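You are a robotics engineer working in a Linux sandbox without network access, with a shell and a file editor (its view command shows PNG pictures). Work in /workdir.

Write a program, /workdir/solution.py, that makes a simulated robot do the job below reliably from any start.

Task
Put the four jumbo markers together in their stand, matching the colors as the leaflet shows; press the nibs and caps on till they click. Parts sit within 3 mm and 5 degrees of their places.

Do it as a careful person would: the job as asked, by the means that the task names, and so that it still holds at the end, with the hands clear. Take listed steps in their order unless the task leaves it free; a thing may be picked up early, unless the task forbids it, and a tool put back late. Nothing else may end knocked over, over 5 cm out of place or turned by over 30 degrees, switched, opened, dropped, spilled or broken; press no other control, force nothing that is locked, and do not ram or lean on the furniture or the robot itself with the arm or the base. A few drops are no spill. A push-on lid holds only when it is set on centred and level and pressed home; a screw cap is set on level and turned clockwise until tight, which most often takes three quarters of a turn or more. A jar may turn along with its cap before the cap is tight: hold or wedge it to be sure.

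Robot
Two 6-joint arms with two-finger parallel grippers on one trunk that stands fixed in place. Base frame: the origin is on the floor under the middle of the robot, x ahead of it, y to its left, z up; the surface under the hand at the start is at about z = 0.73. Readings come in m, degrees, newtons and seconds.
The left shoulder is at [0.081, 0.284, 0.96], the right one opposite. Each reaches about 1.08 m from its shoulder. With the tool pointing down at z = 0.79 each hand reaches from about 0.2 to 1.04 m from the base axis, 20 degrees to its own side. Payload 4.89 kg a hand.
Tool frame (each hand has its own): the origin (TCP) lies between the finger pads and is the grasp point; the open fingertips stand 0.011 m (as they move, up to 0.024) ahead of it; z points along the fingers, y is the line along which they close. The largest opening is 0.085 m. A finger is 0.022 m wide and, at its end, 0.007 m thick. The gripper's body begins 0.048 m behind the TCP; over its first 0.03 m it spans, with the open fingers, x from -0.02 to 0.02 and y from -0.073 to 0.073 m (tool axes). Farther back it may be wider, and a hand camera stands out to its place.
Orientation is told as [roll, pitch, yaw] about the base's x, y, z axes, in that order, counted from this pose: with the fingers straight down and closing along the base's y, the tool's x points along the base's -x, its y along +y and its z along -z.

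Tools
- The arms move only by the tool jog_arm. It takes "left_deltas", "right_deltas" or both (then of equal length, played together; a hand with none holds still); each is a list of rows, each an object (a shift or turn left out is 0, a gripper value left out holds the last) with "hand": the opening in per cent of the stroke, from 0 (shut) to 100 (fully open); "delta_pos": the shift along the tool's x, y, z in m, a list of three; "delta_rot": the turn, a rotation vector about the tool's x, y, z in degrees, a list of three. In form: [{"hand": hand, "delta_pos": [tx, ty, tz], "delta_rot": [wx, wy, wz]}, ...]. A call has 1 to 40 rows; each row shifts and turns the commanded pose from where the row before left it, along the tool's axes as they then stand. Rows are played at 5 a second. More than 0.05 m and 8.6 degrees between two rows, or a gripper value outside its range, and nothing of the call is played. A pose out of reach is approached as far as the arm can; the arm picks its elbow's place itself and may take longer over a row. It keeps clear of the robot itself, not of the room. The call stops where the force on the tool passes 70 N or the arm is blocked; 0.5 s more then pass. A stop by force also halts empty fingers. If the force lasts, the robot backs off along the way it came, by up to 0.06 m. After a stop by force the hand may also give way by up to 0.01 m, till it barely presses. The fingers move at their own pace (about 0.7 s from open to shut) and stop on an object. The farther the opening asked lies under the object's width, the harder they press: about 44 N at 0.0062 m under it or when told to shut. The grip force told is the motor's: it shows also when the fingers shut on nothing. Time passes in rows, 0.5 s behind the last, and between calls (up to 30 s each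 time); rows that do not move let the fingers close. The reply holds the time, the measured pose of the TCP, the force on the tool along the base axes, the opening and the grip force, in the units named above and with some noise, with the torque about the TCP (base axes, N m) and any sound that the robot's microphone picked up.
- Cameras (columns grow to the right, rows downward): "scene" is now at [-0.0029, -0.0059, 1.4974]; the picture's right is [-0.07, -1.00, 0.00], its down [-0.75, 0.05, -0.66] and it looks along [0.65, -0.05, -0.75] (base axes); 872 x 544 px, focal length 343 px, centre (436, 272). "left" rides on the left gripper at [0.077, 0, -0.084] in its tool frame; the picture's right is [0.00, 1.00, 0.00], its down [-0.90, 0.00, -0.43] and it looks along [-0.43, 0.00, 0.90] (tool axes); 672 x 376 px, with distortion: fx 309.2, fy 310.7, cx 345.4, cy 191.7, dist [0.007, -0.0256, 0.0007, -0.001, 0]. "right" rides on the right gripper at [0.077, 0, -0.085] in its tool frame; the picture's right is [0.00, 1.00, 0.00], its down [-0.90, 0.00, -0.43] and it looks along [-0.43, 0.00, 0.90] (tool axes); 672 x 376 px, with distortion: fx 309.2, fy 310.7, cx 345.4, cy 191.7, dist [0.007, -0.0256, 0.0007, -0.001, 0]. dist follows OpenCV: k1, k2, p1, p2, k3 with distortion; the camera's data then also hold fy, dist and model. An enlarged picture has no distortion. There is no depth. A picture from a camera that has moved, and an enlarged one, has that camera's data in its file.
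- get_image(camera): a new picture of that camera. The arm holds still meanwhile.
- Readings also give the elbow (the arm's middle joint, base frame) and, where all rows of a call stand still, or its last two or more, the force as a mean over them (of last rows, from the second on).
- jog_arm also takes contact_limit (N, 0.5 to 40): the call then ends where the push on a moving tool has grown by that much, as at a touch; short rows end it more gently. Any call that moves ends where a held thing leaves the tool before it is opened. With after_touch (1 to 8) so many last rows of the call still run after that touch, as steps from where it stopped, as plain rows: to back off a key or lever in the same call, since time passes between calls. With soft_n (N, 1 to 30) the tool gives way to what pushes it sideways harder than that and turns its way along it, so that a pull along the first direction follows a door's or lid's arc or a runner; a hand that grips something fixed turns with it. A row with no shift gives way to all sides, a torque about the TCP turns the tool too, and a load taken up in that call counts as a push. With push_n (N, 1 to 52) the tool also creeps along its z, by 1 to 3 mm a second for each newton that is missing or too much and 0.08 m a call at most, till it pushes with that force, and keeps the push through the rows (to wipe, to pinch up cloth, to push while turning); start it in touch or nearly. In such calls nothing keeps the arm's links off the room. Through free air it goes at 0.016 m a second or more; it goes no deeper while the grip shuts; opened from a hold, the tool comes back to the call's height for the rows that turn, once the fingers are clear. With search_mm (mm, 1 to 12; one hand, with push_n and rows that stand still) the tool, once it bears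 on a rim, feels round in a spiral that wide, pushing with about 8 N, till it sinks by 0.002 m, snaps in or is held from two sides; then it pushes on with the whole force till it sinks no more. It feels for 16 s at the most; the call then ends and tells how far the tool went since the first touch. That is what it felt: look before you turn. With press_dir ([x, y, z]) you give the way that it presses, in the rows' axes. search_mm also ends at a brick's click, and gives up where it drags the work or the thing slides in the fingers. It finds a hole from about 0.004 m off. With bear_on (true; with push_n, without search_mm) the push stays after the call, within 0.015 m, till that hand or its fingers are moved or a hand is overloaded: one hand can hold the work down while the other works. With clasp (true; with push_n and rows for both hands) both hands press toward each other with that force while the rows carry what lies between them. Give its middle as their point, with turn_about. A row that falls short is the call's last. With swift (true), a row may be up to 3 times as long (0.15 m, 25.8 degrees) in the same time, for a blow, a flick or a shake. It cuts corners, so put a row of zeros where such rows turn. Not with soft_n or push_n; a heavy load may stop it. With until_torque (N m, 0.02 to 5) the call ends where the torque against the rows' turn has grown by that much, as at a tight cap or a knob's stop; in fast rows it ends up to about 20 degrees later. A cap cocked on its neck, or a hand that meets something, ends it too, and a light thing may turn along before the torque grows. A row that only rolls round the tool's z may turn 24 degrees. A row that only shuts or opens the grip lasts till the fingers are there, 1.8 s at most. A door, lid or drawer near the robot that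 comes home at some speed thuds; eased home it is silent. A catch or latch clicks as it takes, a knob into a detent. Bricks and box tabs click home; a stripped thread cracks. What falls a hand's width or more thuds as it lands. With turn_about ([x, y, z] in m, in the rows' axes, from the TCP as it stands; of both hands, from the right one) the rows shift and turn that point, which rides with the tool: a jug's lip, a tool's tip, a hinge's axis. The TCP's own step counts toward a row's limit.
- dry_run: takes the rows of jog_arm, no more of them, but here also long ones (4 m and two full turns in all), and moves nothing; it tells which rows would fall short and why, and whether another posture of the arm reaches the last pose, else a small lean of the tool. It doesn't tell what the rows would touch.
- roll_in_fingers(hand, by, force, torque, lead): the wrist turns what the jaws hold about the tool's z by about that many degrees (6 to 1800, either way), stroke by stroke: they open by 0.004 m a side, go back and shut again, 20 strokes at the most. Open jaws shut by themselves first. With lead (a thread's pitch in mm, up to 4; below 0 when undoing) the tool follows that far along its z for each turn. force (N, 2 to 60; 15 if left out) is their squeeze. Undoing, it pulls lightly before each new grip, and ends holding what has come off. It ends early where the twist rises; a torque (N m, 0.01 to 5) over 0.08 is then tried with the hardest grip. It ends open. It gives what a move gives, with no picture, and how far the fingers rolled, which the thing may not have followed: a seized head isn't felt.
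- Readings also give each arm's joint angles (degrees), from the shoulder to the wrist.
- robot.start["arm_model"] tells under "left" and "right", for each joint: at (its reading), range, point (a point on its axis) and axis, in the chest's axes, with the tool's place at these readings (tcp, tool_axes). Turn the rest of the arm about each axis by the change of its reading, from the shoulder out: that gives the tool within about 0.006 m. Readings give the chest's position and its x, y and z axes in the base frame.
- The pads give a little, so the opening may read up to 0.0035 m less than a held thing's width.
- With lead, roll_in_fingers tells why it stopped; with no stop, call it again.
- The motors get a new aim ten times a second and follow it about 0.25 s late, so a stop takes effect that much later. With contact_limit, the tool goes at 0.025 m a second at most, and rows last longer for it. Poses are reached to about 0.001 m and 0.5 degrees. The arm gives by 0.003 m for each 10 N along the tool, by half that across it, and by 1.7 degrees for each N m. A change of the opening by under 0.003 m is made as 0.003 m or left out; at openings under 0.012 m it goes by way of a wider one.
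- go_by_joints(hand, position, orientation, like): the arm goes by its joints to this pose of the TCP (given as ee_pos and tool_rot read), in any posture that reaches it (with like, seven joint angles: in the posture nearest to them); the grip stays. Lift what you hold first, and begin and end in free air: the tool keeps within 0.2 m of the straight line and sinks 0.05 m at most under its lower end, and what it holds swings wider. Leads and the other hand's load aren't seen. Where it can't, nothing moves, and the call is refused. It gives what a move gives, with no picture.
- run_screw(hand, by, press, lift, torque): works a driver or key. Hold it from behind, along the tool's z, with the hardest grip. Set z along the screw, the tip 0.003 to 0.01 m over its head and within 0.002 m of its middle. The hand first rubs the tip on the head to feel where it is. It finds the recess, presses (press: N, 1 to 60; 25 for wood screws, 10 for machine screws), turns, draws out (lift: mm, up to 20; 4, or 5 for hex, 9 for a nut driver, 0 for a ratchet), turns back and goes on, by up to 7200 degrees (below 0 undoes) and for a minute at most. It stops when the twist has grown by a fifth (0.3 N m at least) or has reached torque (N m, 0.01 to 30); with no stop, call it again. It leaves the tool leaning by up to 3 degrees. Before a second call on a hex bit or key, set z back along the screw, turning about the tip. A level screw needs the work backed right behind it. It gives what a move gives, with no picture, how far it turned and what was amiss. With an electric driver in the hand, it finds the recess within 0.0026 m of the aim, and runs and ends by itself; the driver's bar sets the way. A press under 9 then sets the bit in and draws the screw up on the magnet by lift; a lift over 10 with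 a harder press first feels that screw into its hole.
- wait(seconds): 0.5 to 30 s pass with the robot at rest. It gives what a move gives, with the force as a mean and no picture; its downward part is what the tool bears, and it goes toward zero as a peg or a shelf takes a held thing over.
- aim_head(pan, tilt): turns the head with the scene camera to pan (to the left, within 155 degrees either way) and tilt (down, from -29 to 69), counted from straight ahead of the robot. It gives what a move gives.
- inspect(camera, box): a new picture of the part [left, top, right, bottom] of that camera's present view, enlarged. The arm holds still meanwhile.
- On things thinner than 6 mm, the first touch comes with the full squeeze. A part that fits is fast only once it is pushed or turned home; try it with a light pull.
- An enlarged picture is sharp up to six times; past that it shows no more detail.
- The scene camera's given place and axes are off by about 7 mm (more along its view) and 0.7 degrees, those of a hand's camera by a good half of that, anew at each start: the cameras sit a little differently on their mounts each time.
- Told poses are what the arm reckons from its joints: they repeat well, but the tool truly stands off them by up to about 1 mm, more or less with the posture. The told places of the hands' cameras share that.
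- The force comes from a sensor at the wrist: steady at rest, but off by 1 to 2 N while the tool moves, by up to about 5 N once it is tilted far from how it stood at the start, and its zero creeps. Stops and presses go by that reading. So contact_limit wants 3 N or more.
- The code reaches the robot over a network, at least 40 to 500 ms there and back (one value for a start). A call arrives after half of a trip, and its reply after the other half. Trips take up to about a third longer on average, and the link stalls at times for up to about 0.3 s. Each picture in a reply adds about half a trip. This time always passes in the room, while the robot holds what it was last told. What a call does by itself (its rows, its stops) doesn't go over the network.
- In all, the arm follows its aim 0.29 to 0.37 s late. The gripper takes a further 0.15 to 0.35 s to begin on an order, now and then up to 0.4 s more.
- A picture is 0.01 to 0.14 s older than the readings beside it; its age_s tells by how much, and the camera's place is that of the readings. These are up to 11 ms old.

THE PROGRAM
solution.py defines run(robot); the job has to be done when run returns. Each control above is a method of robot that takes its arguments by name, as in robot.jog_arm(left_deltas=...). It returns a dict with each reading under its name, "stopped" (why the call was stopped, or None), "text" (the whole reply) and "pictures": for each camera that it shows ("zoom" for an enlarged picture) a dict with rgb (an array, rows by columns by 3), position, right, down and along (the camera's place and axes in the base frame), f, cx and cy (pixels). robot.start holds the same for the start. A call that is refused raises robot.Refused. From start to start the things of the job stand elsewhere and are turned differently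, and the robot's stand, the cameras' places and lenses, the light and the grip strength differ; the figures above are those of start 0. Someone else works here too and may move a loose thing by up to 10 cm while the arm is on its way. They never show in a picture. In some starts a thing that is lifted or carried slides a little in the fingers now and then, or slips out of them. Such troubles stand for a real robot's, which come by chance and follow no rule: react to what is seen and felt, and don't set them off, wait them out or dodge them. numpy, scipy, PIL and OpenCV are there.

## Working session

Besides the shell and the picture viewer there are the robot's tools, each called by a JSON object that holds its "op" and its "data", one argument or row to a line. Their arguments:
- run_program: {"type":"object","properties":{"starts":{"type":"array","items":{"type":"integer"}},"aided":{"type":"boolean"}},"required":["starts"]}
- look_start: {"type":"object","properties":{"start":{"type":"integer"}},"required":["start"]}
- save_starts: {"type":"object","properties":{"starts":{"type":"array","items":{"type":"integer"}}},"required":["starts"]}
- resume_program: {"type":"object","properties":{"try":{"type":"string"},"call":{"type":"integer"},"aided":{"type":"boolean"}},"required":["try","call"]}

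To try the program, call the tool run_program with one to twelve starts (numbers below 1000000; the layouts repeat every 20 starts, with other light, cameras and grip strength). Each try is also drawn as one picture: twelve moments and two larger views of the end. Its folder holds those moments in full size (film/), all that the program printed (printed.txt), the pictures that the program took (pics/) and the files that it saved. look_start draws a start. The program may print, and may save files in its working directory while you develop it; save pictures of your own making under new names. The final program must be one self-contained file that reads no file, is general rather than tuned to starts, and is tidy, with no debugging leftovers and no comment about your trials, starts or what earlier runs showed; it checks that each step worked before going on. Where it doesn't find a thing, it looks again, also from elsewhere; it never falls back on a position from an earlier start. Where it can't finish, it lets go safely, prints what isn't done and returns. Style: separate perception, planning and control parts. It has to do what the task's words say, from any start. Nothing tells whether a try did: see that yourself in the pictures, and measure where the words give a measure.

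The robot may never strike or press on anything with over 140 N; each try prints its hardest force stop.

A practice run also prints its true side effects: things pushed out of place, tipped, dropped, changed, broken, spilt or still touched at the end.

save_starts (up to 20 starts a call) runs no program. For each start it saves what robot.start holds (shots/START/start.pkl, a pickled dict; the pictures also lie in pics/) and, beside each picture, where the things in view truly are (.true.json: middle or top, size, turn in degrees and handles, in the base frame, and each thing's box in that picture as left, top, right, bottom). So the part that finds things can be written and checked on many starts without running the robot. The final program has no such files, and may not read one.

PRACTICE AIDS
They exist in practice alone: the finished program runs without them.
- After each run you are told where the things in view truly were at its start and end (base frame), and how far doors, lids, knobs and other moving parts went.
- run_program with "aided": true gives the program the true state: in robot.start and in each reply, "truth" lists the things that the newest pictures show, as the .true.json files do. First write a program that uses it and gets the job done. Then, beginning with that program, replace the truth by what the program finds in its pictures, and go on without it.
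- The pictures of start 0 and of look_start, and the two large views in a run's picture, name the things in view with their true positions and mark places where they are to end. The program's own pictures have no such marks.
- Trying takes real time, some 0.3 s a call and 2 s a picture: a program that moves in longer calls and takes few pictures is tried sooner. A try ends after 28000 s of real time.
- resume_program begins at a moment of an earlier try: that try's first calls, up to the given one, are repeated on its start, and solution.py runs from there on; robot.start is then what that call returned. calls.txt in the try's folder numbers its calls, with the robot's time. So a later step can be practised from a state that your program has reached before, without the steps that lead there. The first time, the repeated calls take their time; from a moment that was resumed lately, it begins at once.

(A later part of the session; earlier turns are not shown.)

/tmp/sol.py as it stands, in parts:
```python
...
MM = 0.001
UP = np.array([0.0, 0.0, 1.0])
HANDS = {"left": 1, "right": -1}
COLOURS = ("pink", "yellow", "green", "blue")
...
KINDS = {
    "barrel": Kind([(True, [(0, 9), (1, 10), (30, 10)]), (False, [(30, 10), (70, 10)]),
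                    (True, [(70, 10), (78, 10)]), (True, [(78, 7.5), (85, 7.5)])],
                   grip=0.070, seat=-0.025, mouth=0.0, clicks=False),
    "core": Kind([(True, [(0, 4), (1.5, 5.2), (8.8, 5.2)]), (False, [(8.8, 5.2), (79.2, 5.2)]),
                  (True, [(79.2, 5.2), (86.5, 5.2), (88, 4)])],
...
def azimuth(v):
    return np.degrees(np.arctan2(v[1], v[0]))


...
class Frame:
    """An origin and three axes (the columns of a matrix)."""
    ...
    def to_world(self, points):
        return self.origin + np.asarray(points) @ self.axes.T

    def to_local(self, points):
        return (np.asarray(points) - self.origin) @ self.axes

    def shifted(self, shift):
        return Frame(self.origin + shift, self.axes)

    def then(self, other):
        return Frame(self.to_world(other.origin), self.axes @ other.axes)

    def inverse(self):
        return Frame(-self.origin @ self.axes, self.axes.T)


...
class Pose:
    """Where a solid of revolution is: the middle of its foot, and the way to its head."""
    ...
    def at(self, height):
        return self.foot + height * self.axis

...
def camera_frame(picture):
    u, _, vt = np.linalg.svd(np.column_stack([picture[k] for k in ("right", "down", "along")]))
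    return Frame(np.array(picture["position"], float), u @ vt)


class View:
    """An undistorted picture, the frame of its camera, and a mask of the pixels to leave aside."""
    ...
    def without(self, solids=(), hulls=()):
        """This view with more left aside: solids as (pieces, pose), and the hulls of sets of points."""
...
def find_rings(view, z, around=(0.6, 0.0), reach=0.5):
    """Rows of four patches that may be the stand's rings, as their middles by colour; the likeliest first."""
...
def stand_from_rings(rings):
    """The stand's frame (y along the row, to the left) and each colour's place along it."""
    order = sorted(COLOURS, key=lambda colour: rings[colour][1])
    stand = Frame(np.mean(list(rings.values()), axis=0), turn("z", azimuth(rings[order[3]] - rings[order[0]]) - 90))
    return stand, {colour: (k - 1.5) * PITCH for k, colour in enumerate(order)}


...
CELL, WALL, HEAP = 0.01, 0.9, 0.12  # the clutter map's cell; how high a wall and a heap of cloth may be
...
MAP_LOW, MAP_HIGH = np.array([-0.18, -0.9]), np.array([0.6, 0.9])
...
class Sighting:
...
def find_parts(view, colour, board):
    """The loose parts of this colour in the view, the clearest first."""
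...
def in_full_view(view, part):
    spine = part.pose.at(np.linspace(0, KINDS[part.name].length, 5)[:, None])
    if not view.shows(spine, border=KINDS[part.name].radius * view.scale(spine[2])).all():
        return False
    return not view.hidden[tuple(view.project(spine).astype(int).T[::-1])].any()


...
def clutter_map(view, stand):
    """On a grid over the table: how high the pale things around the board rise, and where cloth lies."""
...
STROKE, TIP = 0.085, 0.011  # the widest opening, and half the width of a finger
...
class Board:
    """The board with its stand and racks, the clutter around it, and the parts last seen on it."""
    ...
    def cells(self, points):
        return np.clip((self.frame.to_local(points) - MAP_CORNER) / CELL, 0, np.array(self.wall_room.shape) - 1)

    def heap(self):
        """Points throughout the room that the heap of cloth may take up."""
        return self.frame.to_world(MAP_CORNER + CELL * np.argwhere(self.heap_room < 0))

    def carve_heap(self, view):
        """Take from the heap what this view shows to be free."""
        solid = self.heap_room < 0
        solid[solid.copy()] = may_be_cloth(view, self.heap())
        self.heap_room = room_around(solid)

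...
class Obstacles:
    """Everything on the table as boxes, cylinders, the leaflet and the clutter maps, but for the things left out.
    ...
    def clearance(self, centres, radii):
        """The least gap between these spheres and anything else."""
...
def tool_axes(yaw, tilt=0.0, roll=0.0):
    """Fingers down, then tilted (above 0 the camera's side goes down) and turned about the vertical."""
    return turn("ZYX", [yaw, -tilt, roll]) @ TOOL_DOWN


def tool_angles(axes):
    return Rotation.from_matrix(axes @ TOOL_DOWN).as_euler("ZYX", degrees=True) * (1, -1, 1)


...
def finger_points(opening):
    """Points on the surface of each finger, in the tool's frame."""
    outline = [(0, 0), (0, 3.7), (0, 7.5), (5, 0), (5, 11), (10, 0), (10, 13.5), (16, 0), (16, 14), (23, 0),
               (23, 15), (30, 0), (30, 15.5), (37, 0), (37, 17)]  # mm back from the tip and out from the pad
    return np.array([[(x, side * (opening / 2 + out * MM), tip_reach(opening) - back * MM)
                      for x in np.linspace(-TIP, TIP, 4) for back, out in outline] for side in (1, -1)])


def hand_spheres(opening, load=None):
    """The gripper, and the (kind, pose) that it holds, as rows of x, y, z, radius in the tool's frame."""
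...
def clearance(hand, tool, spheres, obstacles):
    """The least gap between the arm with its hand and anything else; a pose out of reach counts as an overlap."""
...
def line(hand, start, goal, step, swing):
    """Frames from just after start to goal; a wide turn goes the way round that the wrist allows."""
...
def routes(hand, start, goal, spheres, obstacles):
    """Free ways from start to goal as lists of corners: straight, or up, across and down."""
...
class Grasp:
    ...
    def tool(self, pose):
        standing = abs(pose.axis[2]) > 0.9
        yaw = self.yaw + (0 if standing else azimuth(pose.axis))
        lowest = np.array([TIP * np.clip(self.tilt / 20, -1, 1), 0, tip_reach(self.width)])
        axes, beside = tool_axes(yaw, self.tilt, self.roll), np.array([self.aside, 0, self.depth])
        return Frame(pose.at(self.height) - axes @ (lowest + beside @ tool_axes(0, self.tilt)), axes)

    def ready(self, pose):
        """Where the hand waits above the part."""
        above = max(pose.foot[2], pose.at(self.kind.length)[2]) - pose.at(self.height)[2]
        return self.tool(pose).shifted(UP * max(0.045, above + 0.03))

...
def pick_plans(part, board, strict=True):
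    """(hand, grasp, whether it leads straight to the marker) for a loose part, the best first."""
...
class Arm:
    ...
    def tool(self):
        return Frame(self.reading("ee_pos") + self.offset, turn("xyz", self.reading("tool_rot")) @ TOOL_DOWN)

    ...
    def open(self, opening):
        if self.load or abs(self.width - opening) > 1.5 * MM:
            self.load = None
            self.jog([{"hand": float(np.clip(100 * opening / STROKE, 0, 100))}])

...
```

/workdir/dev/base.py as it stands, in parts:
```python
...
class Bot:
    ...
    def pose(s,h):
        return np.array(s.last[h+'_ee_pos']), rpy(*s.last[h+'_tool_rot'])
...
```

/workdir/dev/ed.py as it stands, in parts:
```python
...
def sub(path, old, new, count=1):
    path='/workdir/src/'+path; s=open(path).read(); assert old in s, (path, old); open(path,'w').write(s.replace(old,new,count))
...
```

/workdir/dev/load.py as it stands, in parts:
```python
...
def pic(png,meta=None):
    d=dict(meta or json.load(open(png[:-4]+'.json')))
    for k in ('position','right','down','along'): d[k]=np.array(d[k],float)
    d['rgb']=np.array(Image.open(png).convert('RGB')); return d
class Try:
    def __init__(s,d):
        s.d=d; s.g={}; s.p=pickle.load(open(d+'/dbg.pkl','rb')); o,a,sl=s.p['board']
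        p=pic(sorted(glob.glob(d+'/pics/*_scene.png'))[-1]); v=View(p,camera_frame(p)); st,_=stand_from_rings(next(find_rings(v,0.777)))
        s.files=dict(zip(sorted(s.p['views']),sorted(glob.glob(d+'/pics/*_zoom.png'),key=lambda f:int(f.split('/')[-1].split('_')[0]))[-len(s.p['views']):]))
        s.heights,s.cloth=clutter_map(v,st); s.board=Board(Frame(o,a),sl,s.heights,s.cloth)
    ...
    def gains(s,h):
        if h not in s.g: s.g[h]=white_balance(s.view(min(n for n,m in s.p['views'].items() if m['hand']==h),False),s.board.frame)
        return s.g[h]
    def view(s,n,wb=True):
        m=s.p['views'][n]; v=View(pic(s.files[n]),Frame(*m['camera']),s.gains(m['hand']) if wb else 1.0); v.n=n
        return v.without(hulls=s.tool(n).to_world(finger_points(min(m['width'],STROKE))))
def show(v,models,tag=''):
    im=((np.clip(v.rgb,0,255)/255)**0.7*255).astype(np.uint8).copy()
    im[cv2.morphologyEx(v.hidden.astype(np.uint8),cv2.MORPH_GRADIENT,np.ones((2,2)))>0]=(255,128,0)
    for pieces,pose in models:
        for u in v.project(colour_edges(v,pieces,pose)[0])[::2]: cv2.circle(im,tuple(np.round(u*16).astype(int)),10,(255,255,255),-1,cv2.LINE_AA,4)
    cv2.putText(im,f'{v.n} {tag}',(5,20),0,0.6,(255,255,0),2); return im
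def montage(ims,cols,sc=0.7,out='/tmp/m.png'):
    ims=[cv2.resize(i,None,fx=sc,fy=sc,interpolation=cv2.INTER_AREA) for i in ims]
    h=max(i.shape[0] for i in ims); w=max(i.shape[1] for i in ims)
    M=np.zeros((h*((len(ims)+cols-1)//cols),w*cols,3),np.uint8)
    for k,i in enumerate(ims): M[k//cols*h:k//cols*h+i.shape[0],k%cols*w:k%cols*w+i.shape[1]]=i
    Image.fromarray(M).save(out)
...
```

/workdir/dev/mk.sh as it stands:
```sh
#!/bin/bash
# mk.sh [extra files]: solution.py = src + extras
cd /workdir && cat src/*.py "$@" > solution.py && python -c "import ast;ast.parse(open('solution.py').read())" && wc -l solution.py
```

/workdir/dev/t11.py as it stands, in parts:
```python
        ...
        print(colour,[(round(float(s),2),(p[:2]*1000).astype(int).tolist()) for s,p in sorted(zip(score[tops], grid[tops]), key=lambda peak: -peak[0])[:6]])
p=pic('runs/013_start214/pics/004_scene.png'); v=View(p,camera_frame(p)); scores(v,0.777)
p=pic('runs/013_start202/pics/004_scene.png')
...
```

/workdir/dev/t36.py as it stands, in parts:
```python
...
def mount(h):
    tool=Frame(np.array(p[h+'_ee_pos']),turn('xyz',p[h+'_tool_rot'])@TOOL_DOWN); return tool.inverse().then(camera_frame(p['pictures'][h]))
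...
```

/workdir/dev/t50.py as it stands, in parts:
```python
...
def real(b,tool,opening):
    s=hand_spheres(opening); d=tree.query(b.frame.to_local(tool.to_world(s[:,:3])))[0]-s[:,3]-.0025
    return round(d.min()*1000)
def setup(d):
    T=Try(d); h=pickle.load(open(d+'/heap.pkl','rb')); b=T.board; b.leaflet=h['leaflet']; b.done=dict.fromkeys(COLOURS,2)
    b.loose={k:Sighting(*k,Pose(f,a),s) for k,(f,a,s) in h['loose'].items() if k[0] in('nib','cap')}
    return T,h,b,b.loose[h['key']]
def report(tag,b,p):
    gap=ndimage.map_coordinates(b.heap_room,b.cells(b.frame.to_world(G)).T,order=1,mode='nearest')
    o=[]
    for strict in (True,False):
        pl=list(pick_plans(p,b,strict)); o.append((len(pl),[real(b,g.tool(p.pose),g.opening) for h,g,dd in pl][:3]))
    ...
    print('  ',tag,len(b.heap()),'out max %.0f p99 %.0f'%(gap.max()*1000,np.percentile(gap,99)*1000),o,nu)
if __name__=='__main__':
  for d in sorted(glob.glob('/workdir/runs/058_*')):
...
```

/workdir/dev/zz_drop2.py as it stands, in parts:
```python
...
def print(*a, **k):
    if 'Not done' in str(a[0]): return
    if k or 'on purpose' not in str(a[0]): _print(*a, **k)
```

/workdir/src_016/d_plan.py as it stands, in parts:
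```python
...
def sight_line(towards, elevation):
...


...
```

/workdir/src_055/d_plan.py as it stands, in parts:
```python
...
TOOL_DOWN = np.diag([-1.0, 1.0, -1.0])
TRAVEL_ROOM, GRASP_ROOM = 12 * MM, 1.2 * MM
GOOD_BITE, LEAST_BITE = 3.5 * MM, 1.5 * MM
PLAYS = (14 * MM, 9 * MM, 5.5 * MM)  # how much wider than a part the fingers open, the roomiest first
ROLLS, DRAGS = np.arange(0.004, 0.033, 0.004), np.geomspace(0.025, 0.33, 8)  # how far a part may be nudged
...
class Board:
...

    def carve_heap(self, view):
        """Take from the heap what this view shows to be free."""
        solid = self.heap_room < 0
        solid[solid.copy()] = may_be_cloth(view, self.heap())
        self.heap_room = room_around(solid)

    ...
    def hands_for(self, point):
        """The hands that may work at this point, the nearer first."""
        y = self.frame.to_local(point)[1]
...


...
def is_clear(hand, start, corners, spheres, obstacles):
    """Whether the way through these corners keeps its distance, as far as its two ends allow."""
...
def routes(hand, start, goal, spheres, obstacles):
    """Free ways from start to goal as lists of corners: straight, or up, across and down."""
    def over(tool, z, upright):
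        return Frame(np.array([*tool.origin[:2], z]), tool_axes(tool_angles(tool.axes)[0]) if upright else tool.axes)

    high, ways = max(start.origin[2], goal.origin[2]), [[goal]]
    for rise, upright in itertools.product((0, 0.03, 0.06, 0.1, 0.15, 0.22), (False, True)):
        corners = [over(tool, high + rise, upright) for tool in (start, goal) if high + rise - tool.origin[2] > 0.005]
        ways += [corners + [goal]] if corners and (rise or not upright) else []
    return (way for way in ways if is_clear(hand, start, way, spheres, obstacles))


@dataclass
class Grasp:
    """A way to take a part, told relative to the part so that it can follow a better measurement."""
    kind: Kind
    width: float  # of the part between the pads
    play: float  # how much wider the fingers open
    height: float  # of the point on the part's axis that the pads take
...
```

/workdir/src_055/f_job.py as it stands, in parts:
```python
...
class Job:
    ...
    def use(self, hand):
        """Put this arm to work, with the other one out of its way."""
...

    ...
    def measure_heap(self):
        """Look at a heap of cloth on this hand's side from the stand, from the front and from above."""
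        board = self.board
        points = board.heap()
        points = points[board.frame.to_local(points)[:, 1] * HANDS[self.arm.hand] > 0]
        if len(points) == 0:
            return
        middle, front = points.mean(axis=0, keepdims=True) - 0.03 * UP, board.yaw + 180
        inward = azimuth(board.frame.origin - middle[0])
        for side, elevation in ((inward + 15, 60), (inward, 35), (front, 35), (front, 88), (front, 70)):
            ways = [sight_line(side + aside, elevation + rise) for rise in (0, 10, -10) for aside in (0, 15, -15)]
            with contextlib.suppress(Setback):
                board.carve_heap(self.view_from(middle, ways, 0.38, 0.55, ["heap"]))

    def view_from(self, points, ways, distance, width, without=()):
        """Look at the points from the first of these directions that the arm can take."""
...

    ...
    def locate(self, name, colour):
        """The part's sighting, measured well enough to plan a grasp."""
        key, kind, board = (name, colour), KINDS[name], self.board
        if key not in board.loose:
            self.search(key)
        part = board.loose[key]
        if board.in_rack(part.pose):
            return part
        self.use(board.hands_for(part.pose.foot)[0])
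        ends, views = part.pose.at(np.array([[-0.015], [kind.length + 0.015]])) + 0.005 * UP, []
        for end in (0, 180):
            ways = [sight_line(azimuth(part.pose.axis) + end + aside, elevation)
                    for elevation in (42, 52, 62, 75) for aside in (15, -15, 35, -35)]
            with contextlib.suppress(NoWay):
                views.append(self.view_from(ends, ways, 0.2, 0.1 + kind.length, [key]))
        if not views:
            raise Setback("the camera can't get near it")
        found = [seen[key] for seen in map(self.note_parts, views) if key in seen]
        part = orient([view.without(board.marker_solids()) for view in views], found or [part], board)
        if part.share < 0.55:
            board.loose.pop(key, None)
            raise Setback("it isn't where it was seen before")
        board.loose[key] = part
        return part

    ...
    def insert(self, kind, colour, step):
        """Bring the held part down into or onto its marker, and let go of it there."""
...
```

View /tmp/m.png

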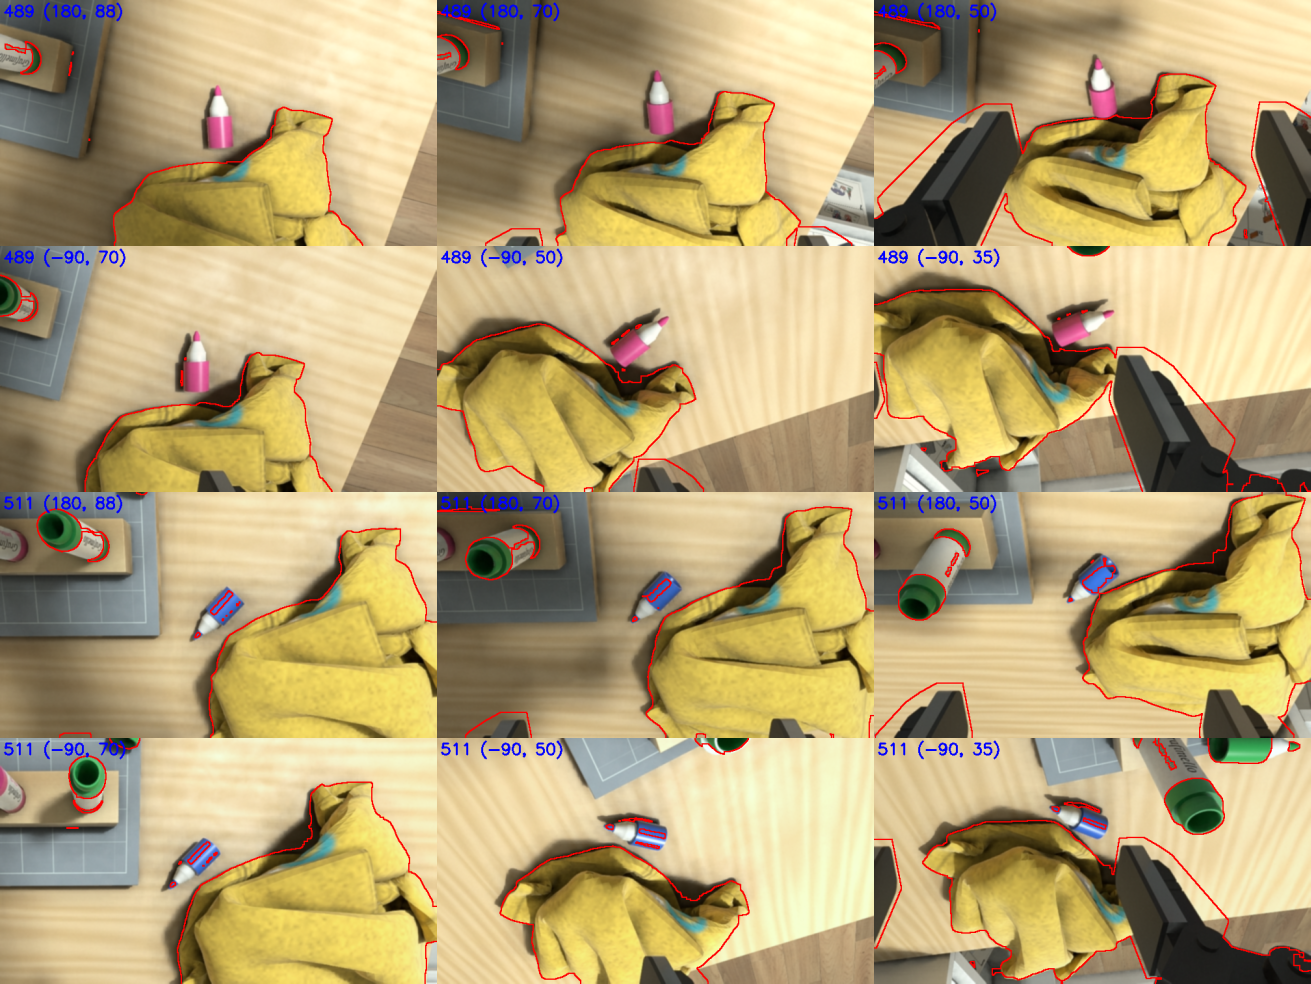

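```bash
cd /workdir && cat > dev/t52.py <<'EOF'
from t50 import *
S={d[-3:]:setup(d) for d in sorted(glob.glob('/workdir/runs/058_*')) if d[-3:] in ('489','509','529')}
T,h,b,p=S['509']; b.heap_room=h['heap_room']
pl=[g for _,g,_ in pick_plans(p,b,True)]
print([(round(g.height*1000),round(g.play*1000),g.yaw,g.tilt,g.roll) for g in pl][:14])
for k,(T,h,b,p) in S.items():
    b.heap_room=h['heap_room']; print(k,'foot',b.frame.to_local(p.pose.foot)*1000,azimuth(p.pose.axis))
    print('  own',[(round(g.width*1000),round(g.height*1000),round(g.play*1000),g.yaw,g.tilt,g.roll) for _,g,_ in pick_plans(p,b,True)][:6])
    for g in pl[:1]+pl[2:3]:
        s=hand_spheres(g.opening); c=g.tool(p.pose).to_world(s[:,:3])
        gap=ndimage.map_coordinates(b.heap_room,b.cells(c).T,order=1,mode='nearest')+np.minimum(s[:,3],.008)-s[:,3]
        i=gap.argmin(); print('  gap %.1f'%(gap[i]*1000),'sphere',s[i]*1000,'at',b.frame.to_local(c[i])*1000,'real',real(b,g.tool(p.pose),g.opening))
    for kk,n in h['extra'].items():
        b.heap_room=h['heap_room']; b.carve_heap(T.view(n)); print('   ',kk,len(list(pick_plans(p,b,True))),end=';')
    print()
    solid=h['heap_room']<0; top=np.where(solid.any(2),solid.shape[2]-1-np.argmax(solid[...,::-1],2),-1)
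    for i in range(23,34): print('   x%3d '%((MAP_LOW[0]+i*CELL)*1000+.5),''.join('.' if v<0 else '%x'%v for v in top[i,130:152]))
EOF
python dev/t52.py
```

```text
[(12, 14, 6, np.float64(-45.48473591176764), 0.0), (12, 9, 6, np.float64(-45.48473591176764), 0.0), (12, 6, 6, np.float64(-45.48473591176764), 0.0), (12, 6, 6, np.float64(-35.48473591176764), 0.0), (18, 14, 180, 25, 0), (18, 9, 180, 25, 0), (18, 6, 180, 25, 0), (24, 14, 180, 25, 0), (24, 9, 180, 25, 0), (24, 6, 180, 25, 0), (12, 14, 0, -45, -7), (12, 9, 0, -45, -7), (12, 6, 0, -45, -7), (18, 14, 0, -25, -7)]
489 foot [ 97.7 477.7 -36.9] -162.23030390696957
  own [(20, 24, 6, 180, 25, 0), (20, 18, 6, 0, -45, -7), (20, 24, 9, 0, -25, -7), (20, 24, 9, 180, 25, 7), (20, 24, 6, 0, -25, -7), (20, 24, 6, 180, 25, 7)]
  gap 3.7 sphere [ 11.  -24.5  23.4   0. ] at [ 89.8 502.4 -28.7] real 3
  gap 5.8 sphere [ 11.  -23.8  19.1   0. ] at [ 87.3 500.4 -25.7] real 7
    (180, 88) 7;    (180, 70) 6;    (180, 50) 6;    (-90, 70) 6;    (-90, 50) 6;    (-90, 35) 14;    (-135, 60) 6;    (135, 65) 7;    (-45, 60) 6;    (90, 70) 38;
   x 50  ......................
   x 60  ............22210.....
   x 70  ............4321......
   x 80  ...........544320.....
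   x 90  ..........9865432.....
   x100  ........bb9987543.....
   x110  .......aabba97654.....
   x120  ......aaaaaa987642....
   x130  ....89999aaaa886543...
   x140  ...678999999aa9765432.
   x150  ..16788888999898765432
509 foot [ 97.2 477.7 -37. ] -162.07603940383564
  own [(20, 12, 14, 6, np.float64(-45.48473591176764), 0.0), (20, 12, 9, 6, np.float64(-45.48473591176764), 0.0), (20, 12, 6, 6, np.float64(-45.48473591176764), 0.0), (20, 12, 6, 6, np.float64(-35.48473591176764), 0.0), (20, 18, 14, 180, 25, 0), (20, 18, 9, 180, 25, 0)]
  gap 4.0 sphere [ 11.  -24.5  23.4   0. ] at [ 89.3 502.3 -28.7] real 3
  gap 6.0 sphere [ 11.  -23.8  19.1   0. ] at [ 86.8 500.4 -25.7] real 7
    (180, 88) 33;    (180, 70) 33;    (180, 50) 33;    (-90, 70) 33;    (-90, 50) 33;    (-90, 35) 40;    (-135, 60) 33;    (135, 65) 33;    (-45, 60) 33;    (90, 70) 33;
   x 50  ......................
   x 60  ............1221......
   x 70  ............4321......
   x 80  ............75320.....
   x 90  ...........875542.....
   x100  ..........a987643.....
   x110  .........7ba98654.....
   x120  ......5bbbbaa9765.....
   x130  ....5bbbbabaa987653...
   x140  ...49bbbbba9987775432.
   x150  ..16bbbbaaa99987665434
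529 foot [ 99.1 477.7 -36.8] -161.9764516259724
  own [(20, 24, 14, 180, 0, -7), (20, 24, 9, 180, 0, -7), (20, 24, 6, 180, 0, -7), (20, 24, 14, 180, 0, -13), (20, 24, 9, 180, 0, -13), (20, 24, 6, 180, 0, -13)]
  gap 1.6 sphere [ 11.  -24.5  23.4   0. ] at [ 91.2 502.4 -28.5] real 4
  gap 2.4 sphere [ 11.  -20.2  24.1   0. ] at [ 93.4 498.7 -29. ] real 6
    (180, 88) 6;    (180, 70) 6;    (180, 50) 6;    (-90, 70) 6;    (-90, 50) 6;    (-90, 35) 15;    (-135, 60) 6;    (135, 65) 6;    (-45, 60) 6;    (90, 70) 36;
   x 50  ......................
   x 60  ............1221......
   x 70  ............3321......
   x 80  ............44320.....
   x 90  ..........7655432.....
   x100  ..........7765543.....
   x110  .......a988766554.....
   x120  .....bbaa987765542....
   x130  ....bbbbaa988765543...
   x140  ...6bbbbbaa9887655432.
   x150  ..1bbbbbaaa99887665323
```

```bash
cd /workdir && awk '$2>=470 && $2<=900' runs/057_start489/calls.txt | awk '{printf "%s%s", (substr($4,1,1)=="i" ? "I(" $1 ")" : substr($4,1,1)), ""} END{print ""}' | fold -w 200; cat > dev/t53.py <<'EOF'
from t50 import *
for k in ('489','529'):
    T,h,b,p=setup('/workdir/runs/058_start'+k); b.heap_room=h['heap_room']; start=T.tool(h['located'][-1])
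    for dx in (-1.5,0,1.5):
        q=Sighting(p.name,p.colour,Pose(p.pose.foot+[dx*MM,0,0],p.pose.axis),1); b.loose[h['key']]=q; o=[]
        for strict in (True,False):
            pl=[g for _,g,_ in pick_plans(q,b,strict)]
            o.append((len(pl),sum(next(routes('left',start,g.ready(q.pose),hand_spheres(g.opening),Obstacles(b)),None) is not None for g in pl)))
        print(k,dx,'(plans, with a route) strict / loose',o)
EOF
python dev/t53.py; python - <<'EOF'
from PIL import Image; import numpy as np, json
for n in ('026','030','033','037'):
    a,b=(np.array(Image.open(f'/workdir/runs/{d}_start489/pics/{n}_zoom.png')).astype(int) if __import__('os').path.exists(f'/workdir/runs/{d}_start489/pics/{n}_zoom.png') else None for d in ('057','058'))
    print(n, None if b is None else np.abs(a-b).mean())
EOF
ls runs/058_start489/pics | grep png | sed -n 10,18p | tr '\n' ' '
```

```text
jI(312)jjjjjjdjI(321)jI(323)jjjwwwjjjjdjjI(337)djI(340)djjI(344)jjjjjjdjI(353)jI(355)jjwwwjjjjjdjjI(369)djI(372)djdjI(377)djI(380)jdjI(384)djI(387)djjI(391)jjjjjjdjI(400)jI(402)jjjwwwjjjjwwwjjjjjjjjjj
wwwjjjjjjjjjjwwwjjjjjjjjjjjjjjjjjdjjI(462)djI(465)djI(468)djI(471)djjI(475)jjjjjjdjI(484)jI(486)jjjwwwjjjjjjjjjdjjI(505)djI(508)djI(511)djI(514)djjI(518)jjjjjjdjI(527)jI(529)jjjwwwjjjjjjjjjjjdjjI(550)
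djI(553)djI(556)djI(559)djI(562)djI(565)djI(568)jdjI(572)djI(575)djI(578)d
489 -1.5 (plans, with a route) strict / loose [(9, 9), (28, 28)]
489 0 (plans, with a route) strict / loose [(6, 6), (19, 19)]
489 1.5 (plans, with a route) strict / loose [(0, 0), (13, 13)]
529 -1.5 (plans, with a route) strict / loose [(14, 14), (32, 32)]
529 0 (plans, with a route) strict / loose [(6, 6), (24, 24)]
529 1.5 (plans, with a route) strict / loose [(6, 6), (13, 13)]
026 4.785458396321491
030 None
033 8.59710018266566
037 None
022_zoom.png 026_zoom.png 029_zoom.png 033_zoom.png 036_zoom.png 040_zoom.png 046_zoom.png 047_zoom.png 051_zoom.png 
```

```bash
cd /workdir && cat > dev/t54.py <<'EOF'
from t50 import *
T,h,b,p=setup('/workdir/runs/058_start489'); n=h['carved'][0]
corr=camera_frame(pic(T.files[n])).inverse().then(Frame(*T.p['views'][n]['camera'])); mount=Frame(*h['mount'])
D='/workdir/runs/057_start489/pics/'
sp=pic(D+'004_scene.png'); v=View(sp,camera_frame(sp)); st,_=stand_from_rings(next(find_rings(v,0.777)))
b2=Board(b.frame,b.slots,*clutter_map(v,st)); b2.leaflet=b.leaflet; b2.done=b.done; b2.loose=b.loose; b=b2
for f in ('026','030','033','037'):
    q=pic(D+f+'_zoom.png'); cam=camera_frame(q).then(corr); tool=cam.then(mount.inverse())
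    b.carve_heap(View(q,cam,T.gains('left')).without(hulls=tool.to_world(finger_points(STROKE)))); print(f,len(b.heap()))
base=b.heap_room
for dx in (-1,0,1,2):
    q=Sighting(p.name,p.colour,Pose(p.pose.foot+[dx*MM,0,0],p.pose.axis),1); report('dx %d'%dx,b,q)
solid=base<0; top=np.where(solid.any(2),solid.shape[2]-1-np.argmax(solid[...,::-1],2),-1)
for i in range(23,34): print('   x%3d '%((MAP_LOW[0]+i*CELL)*1000+.5),''.join('.' if v<0 else '%x'%v for v in top[i,130:152]))
for k,n in h['extra'].items():
    b.heap_room=base; b.carve_heap(T.view(n)); print(k,len(list(pick_plans(p,b,True))),end='; ')
EOF
python dev/t54.py
```

```text
026 3258
030 2535
033 1856
037 1787
   dx -1 1787 out max 6 p99 2 [(19, [6, 7, 2]), (36, [6, 7, 2])] []
   dx 0 1787 out max 6 p99 2 [(15, [5, 7, 8]), (30, [5, 7, 8])] []
   dx 1 1787 out max 6 p99 2 [(14, [5, 7, 7]), (29, [5, 7, 7])] []
   dx 2 1787 out max 6 p99 2 [(13, [4, 6, 7]), (28, [4, 6, 7])] []
   x 50  ......................
   x 60  ............22210.....
   x 70  ............4321......
   x 80  ...........854320.....
   x 90  ..........9865432.....
   x100  ........bba987543.....
   x110  .......abbba97654.....
   x120  ......aaaaaa987642....
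   x130  ....89999aaaa877543...
   x140  ...678999999aa9765432.
   x150  ...6788888999888765421
(180, 88) 15; (180, 70) 15; (180, 50) 15; (-90, 70) 15; (-90, 50) 15; (-90, 35) 38; (-135, 60) 15; (135, 65) 15; (-45, 60) 15; (90, 70) 38; 
```

```bash
cd /workdir && cat > dev/t55.py <<'EOF'
exec(open('/workdir/dev/t54.py').read().split("for dx in")[0])
calls=[l.split() for l in open('/workdir/runs/057_start489/calls.txt')]
ins=[int(c[0]) for c in calls if c[-1]=='inspect']
fs=sorted(glob.glob(D+'*_zoom.png'),key=lambda f:int(f.split('/')[-1].split('_')[0])); assert len(fs)==len(ins),(len(fs),len(ins))
def V(call):
    q=pic(fs[ins.index(call)]); cam=camera_frame(q).then(corr); tool=cam.then(mount.inverse())
    v=View(q,cam,T.gains('left')).without(hulls=tool.to_world(finger_points(STROKE))); v.n=call; v.tool=tool; return v
if __name__=='__main__':
  ims=[]
  for c in (372,377,380,553,556,559,562,565,568,572,575,578):
    v=V(c); ps=[s for col in COLOURS for s in find_parts(v,col,b) if in_full_view(v,s)]
    print(c,b.frame.to_local(v.tool.origin)*1000,tool_angles(v.tool.axes),[(s.colour,s.name,np.round(b.frame.to_local(s.pose.foot)*1000).tolist(),round(azimuth(s.pose.axis)),round(s.share,2)) for s in ps])
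    ims.append(show(v,[(KINDS[s.name].pieces,s.pose) for s in ps]))
  montage(ims,3,0.6)
EOF
python dev/t55.py | tail -12
```

```text
372 [-11.1   0.6 121.4] [ 0.3 29.9 -0.1] [('pink', 'cap', [37.0, -172.0, -21.0], 124, np.float64(0.91)), ('blue', 'cap', [130.0, -295.0, -37.0], -6, np.float64(0.69))]
377 [ 64.2 383.8  70.3] [-0.  30.1  0.2] [('pink', 'nib', [99.0, 479.0, -37.0], -162, np.float64(0.99))]
380 [141.9 438.6  77. ] [-59.8   0.5  -0.3] [('pink', 'nib', [99.0, 477.0, -37.0], -163, np.float64(0.95))]
553 [-39.3 -63.  144.1] [-29.8  30.2  -0.1] [('pink', 'cap', [35.0, -187.0, -20.0], 124, np.float64(0.94)), ('blue', 'cap', [134.0, -315.0, -37.0], -3, np.float64(0.75)), ('blue', 'nib', [326.0, -178.0, -37.0], -12, np.float64(0.66))]
556 [-33.1  51.9 143.8] [29.8 30.  -0. ] []
559 [-38.8 106.7 143.7] [-29.4  29.7  -0.4] []
562 [  5.5 192.  316.7] [-30.2 -14.9   0.2] [('pink', 'nib', [99.0, 477.0, -37.0], -162, np.float64(0.93))]
565 [ 62.7 383.5  69.4] [ 0.5 29.6 -0.2] [('pink', 'nib', [99.0, 479.0, -37.0], -162, np.float64(0.99))]
568 [142.3 438.6  77.3] [-59.8   0.2   0.1] [('pink', 'nib', [99.0, 477.0, -37.0], -163, np.float64(0.95))]
572 [-34.6  52.7 144.1] [29.7 29.8  0.2] []
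575 [-39.2 106.6 143. ] [-29.5  30.1  -0. ] []
578 [ 14.  239.  316.1] [-30.3 -15.   -0.3] [('pink', 'nib', [99.0, 477.0, -37.0], -162, np.float64(0.9)), ('pink', 'cap', [3.0, 63.0, 34.0], -12, np.float64(0.53))]
```

View /tmp/m.png

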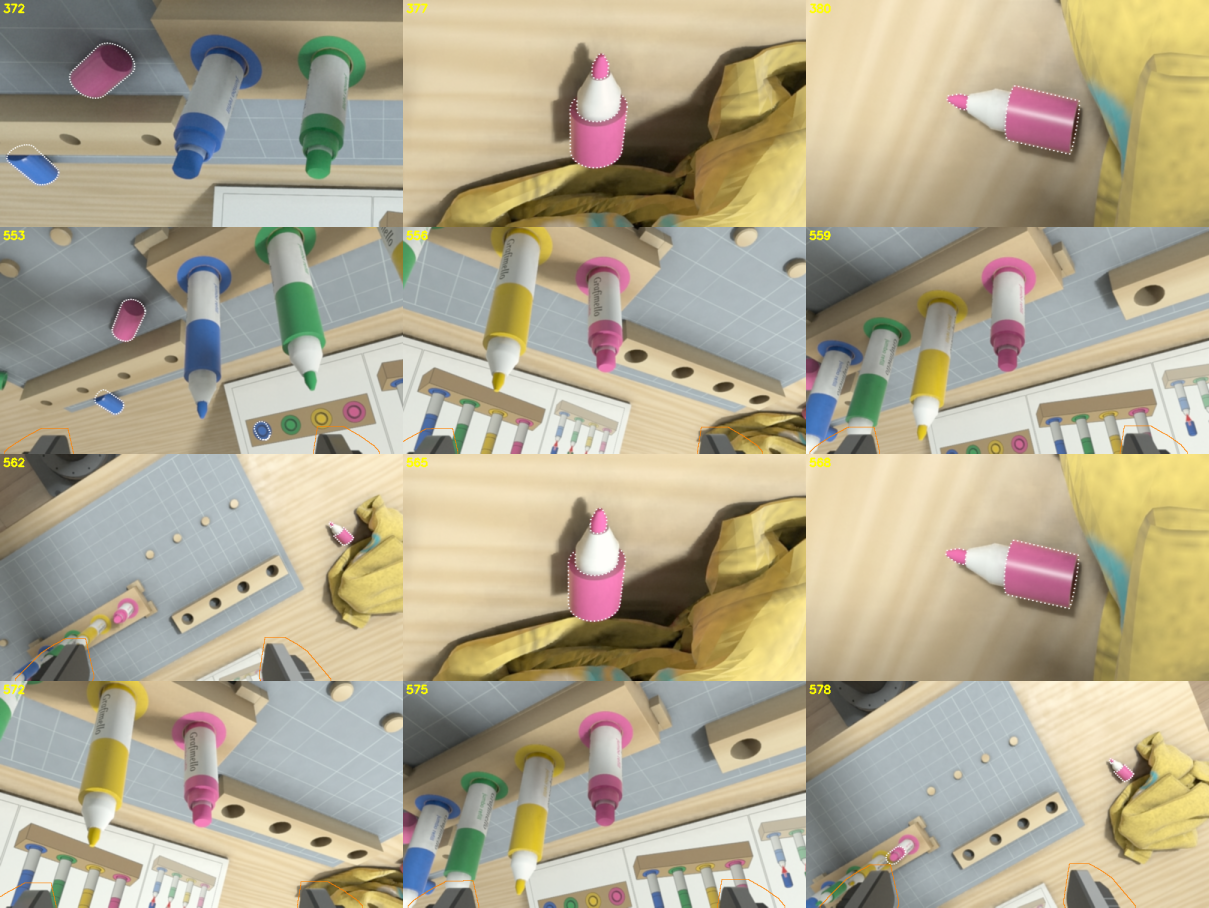

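```bash
cd /workdir && cat > dev/t56.py <<'EOF'
exec(open('/workdir/dev/t54.py').read().split("for f in ('026'")[0])
rng=np.random.default_rng(0); raw=b.heap_room; Q=[pic(D+f+'_zoom.png') for f in ('026','030','033','037')]
start=Frame(b.frame.to_world(np.array([141.9,438.6,77])*MM),tool_axes(-59.8))
X={k:T.view(n) for k,n in h['extra'].items()}
def count(q):
    o=[]
    for strict in (True,False):
        pl=[g for _,g,_ in pick_plans(q,b,strict)]
        o.append('%d/%d'%(sum(next(routes('left',start,g.ready(q.pose),hand_spheres(g.opening),Obstacles(b)),None) is not None for g in pl[:4]),len(pl)))
    return ' '.join(o)
for trial in range(14):
    b.heap_room=raw; common=rng.normal(0,MM,3)
    for q in Q:
        cam=camera_frame(q).then(corr).shifted(common+rng.normal(0,MM,3)); tool=cam.then(mount.inverse())
        b.carve_heap(View(q,cam,T.gains('left')).without(hulls=tool.to_world(finger_points(STROKE))))
    s=Sighting(p.name,p.colour,Pose(b.frame.to_world(np.array([99,478,-37])*MM)+rng.normal(0,.5*MM,3)*(1,1,0),p.pose.axis),1); b.loose[h['key']]=s
    r=count(s)
    for k in ((90,70),(-90,35),(180,88)): b.carve_heap(X[k])
    print(trial,r,'->',count(s),flush=True)
EOF
python dev/t56.py
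```

```text
0 0/2 0/9 -> 4/37 4/81
1 0/12 0/27 -> 4/30 4/71
2 0/24 0/41 -> 4/34 4/78
3 0/24 0/43 -> 4/38 4/81
4 0/14 0/29 -> 4/33 4/74
5 0/14 0/29 -> 4/40 4/84
6 0/12 0/27 -> 4/34 4/78
7 0/0 0/5 -> 4/30 4/71
8 0/4 0/17 -> 4/58 4/77
9 0/0 0/13 -> 4/36 4/82
10 0/14 0/29 -> 4/34 4/78
11 0/26 0/45 -> 4/35 4/76
12 0/0 0/13 -> 4/30 4/73
13 0/12 0/27 -> 4/55 4/78
```

```bash
cd /workdir && cat > dev/t57.py <<'EOF'
exec(open('/workdir/dev/t54.py').read().split("for dx in")[0])
start=Frame(b.frame.to_world(np.array([141.9,438.6,77])*MM),tool_axes(-59.8))
g=next(pick_plans(p,b,True))[1]; goal=g.ready(p.pose); sp=hand_spheres(g.opening); ob=Obstacles(b)
print(g.yaw,g.tilt,'goal',b.frame.to_local(goal.origin)*1000,tool_angles(goal.axes),'tight',[round(1000*clearance('left',t,sp,ob),1) for t in (start,goal)], 'stroke',clearance('left',start,hand_spheres(STROKE),ob))
def over(tool,z,up): return Frame(np.array([*tool.origin[:2],z]),tool_axes(tool_angles(tool.axes)[0]) if up else tool.axes)
for rise,up in ((None,0),(0,0),(0.03,0),(0.06,0),(0.1,0),(0.1,1),(0.15,1)):
    cs=[goal] if rise is None else [over(t,start.origin[2]+rise,up) for t in (start,goal) if start.origin[2]+rise-t.origin[2]>.005]+[goal]
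    print(rise,up,' | '.join(' '.join('%d'%min(99,1000*clearance('left',t,sp,ob)) for t in line('left',a,c,.015,6)) for a,c in zip([start]+cs,cs)))
EOF
python dev/t57.py | tail -8
```

```text
180 25 goal [ 74.6 470.2  26.5] [17.8 25.  -0. ] tight [np.float64(11.4), np.float64(5.6)] stroke 0.030655960323938445
None 0 4 -2 -5 -7 -8 -10 -10 -12 -11 -8 -5 -3 -2 5
0 0 7 4 4 1 -4 -5 -7 -7 -7 -6 -6 -5 0 7 | 2 0 0 5
0.03 0 18 24 32 | 32 30 27 23 20 16 14 13 13 15 17 19 22 25 | 14 7 4 0 0 5
0.06 0 21 32 45 59 | 57 51 46 42 40 38 38 39 41 44 45 47 49 51 | 39 27 15 8 5 0 0 5
0.1 0 20 30 43 56 63 63 63 | 57 51 46 42 40 38 38 39 41 44 49 54 60 67 | 67 63 51 38 26 15 8 5 0 0 5
0.1 1 20 30 43 56 63 63 63 | 61 59 58 56 54 52 50 49 47 45 43 42 40 | 43 45 48 36 25 15 9 5 0 0 5
0.15 1 20 29 41 54 63 63 63 63 63 63 63 | 61 59 58 56 54 52 50 49 47 45 43 42 40 | 42 44 46 48 50 52 41 28 17 10 6 0 0 5
```

```bash
cd /workdir && python - <<'EOF'
import sys; sys.path.insert(0,'/workdir/dev')
from ed import *
sub('d_plan.py','''    """Free ways from start to goal as lists of corners: straight, or up, across and down."""
    def over(tool, z, upright):
        return Frame(np.array([*tool.origin[:2], z]), tool_axes(tool_angles(tool.axes)[0]) if upright else tool.axes)

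    high, ways = max(start.origin[2], goal.origin[2]), [[goal]]
    for rise, upright in itertools.product((0, 0.03, 0.06, 0.1, 0.15, 0.22), (False, True)):
        corners = [over(tool, high + rise, upright) for tool in (start, goal) if high + rise - tool.origin[2] > 0.005]
        ways += [corners + [goal]] if corners and (rise or not upright) else []
    return (way for way in ways if is_clear(hand, start, way, spheres, obstacles))
''','''    """Free ways from start to goal as lists of corners: straight, or up, across and down."""
    def lifted(tool, height):
        return tool.shifted(height * UP)

    def righted(tool, height):
        return Frame(tool.origin + height * UP, tool_axes(tool_angles(tool.axes)[0]))

    def drawn_back(tool, height):
        return tool.shifted(height * tool.axes[:, 2] / min(tool.axes[2, 2], -0.5))

    levels, ways = max(start.origin[2], goal.origin[2]) + RISES, [[goal]]
    for level, up in [(levels[0], lifted), *itertools.product(levels[1:], (lifted, righted)),
                      *itertools.product(levels, [drawn_back])]:
        corners = [up(tool, level - tool.origin[2]) for tool in (start, goal) if level - tool.origin[2] > 0.005]
        ways += [corners + [goal]] if corners else []
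    return (way for way in ways if is_clear(hand, start, way, spheres, obstacles))
''')
sub('d_plan.py','''TRAVEL_ROOM, GRASP_ROOM = 12 * MM, 1.2 * MM
''','''TRAVEL_ROOM, GRASP_ROOM = 12 * MM, 1.2 * MM
RISES = np.array([0, 0.03, 0.06, 0.1, 0.15, 0.22])  # how far a way may rise over its higher end
''')
sub('d_plan.py','''    def carve_heap(self, view):
''','''    def is_by_heap(self, point):
        return self.heap_room[tuple(np.round(self.cells(point)).astype(int))] < 0.07

    def carve_heap(self, view):
''')
sub('f_job.py','''        for side, elevation in ((inward + 15, 60), (inward, 35), (front, 35), (front, 88), (front, 70)):
            ways = [sight_line(side + aside, elevation + rise) for rise in (0, 10, -10) for aside in (0, 15, -15)]
            with contextlib.suppress(Setback):
                board.carve_heap(self.view_from(middle, ways, 0.38, 0.55, ["heap"]))
''','''        sides = (inward + 15, 60), (inward, 35), (front, 35), (front, 88), (front, 70)
        self.trim_heap(middle, sides, 0.38, 0.55, ["heap"])

    def measure_room(self, point):
        """Look at the room over this point beside the heap: low from the stand, from above and from outside."""
        yaw, outward = self.board.yaw, 90 * HANDS[self.arm.hand]
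        sides = (yaw - outward, 35), (yaw + 180, 88), (yaw + outward, 70)
        self.trim_heap(point[None] + 0.04 * UP, sides, 0.25, 0.3)

    def trim_heap(self, points, sides, distance, width, without=()):
        """Carve the heap with a view from about each (azimuth, elevation) that the arm can take."""
        for side, elevation in sides:
            ways = [sight_line(side + aside, elevation + rise) for rise in (0, 10, -10) for aside in (0, 15, -15)]
            with contextlib.suppress(Setback):
                self.board.carve_heap(self.view_from(points, ways, distance, width, without))
''')
sub('f_job.py','''        self.use(board.hands_for(part.pose.foot)[0])
        ends, views =''','''        self.use(board.hands_for(part.pose.foot)[0])
        if board.is_by_heap(part.pose.at(kind.length / 2)):
            self.measure_room(part.pose.at(kind.length / 2))
        ends, views =''')
EOF
python dev/t56.py; dev/mk.sh; python dev/lint.py
```

```text
0 2/2 4/9 -> 4/37 4/81
1 2/12 2/27 -> 4/30 4/71
2 4/24 4/41 -> 4/34 4/78
3 4/24 4/43 -> 4/38 4/81
4 2/14 2/29 -> 4/33 4/74
5 2/14 2/29 -> 4/40 4/84
6 2/12 2/27 -> 4/34 4/78
7 0/0 4/5 -> 4/30 4/71
8 4/4 4/17 -> 4/58 4/77
9 0/0 3/13 -> 4/36 4/82
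10 2/14 2/29 -> 4/34 4/78
11 4/26 4/45 -> 4/35 4/76
12 0/0 3/13 -> 4/30 4/73
13 2/12 2/27 -> 4/55 4/78
1970 solution.py
0 long
```

```bash
cd /workdir && dev/mk.sh dev/z_debug.py
```

```text
2084 solution.py
```

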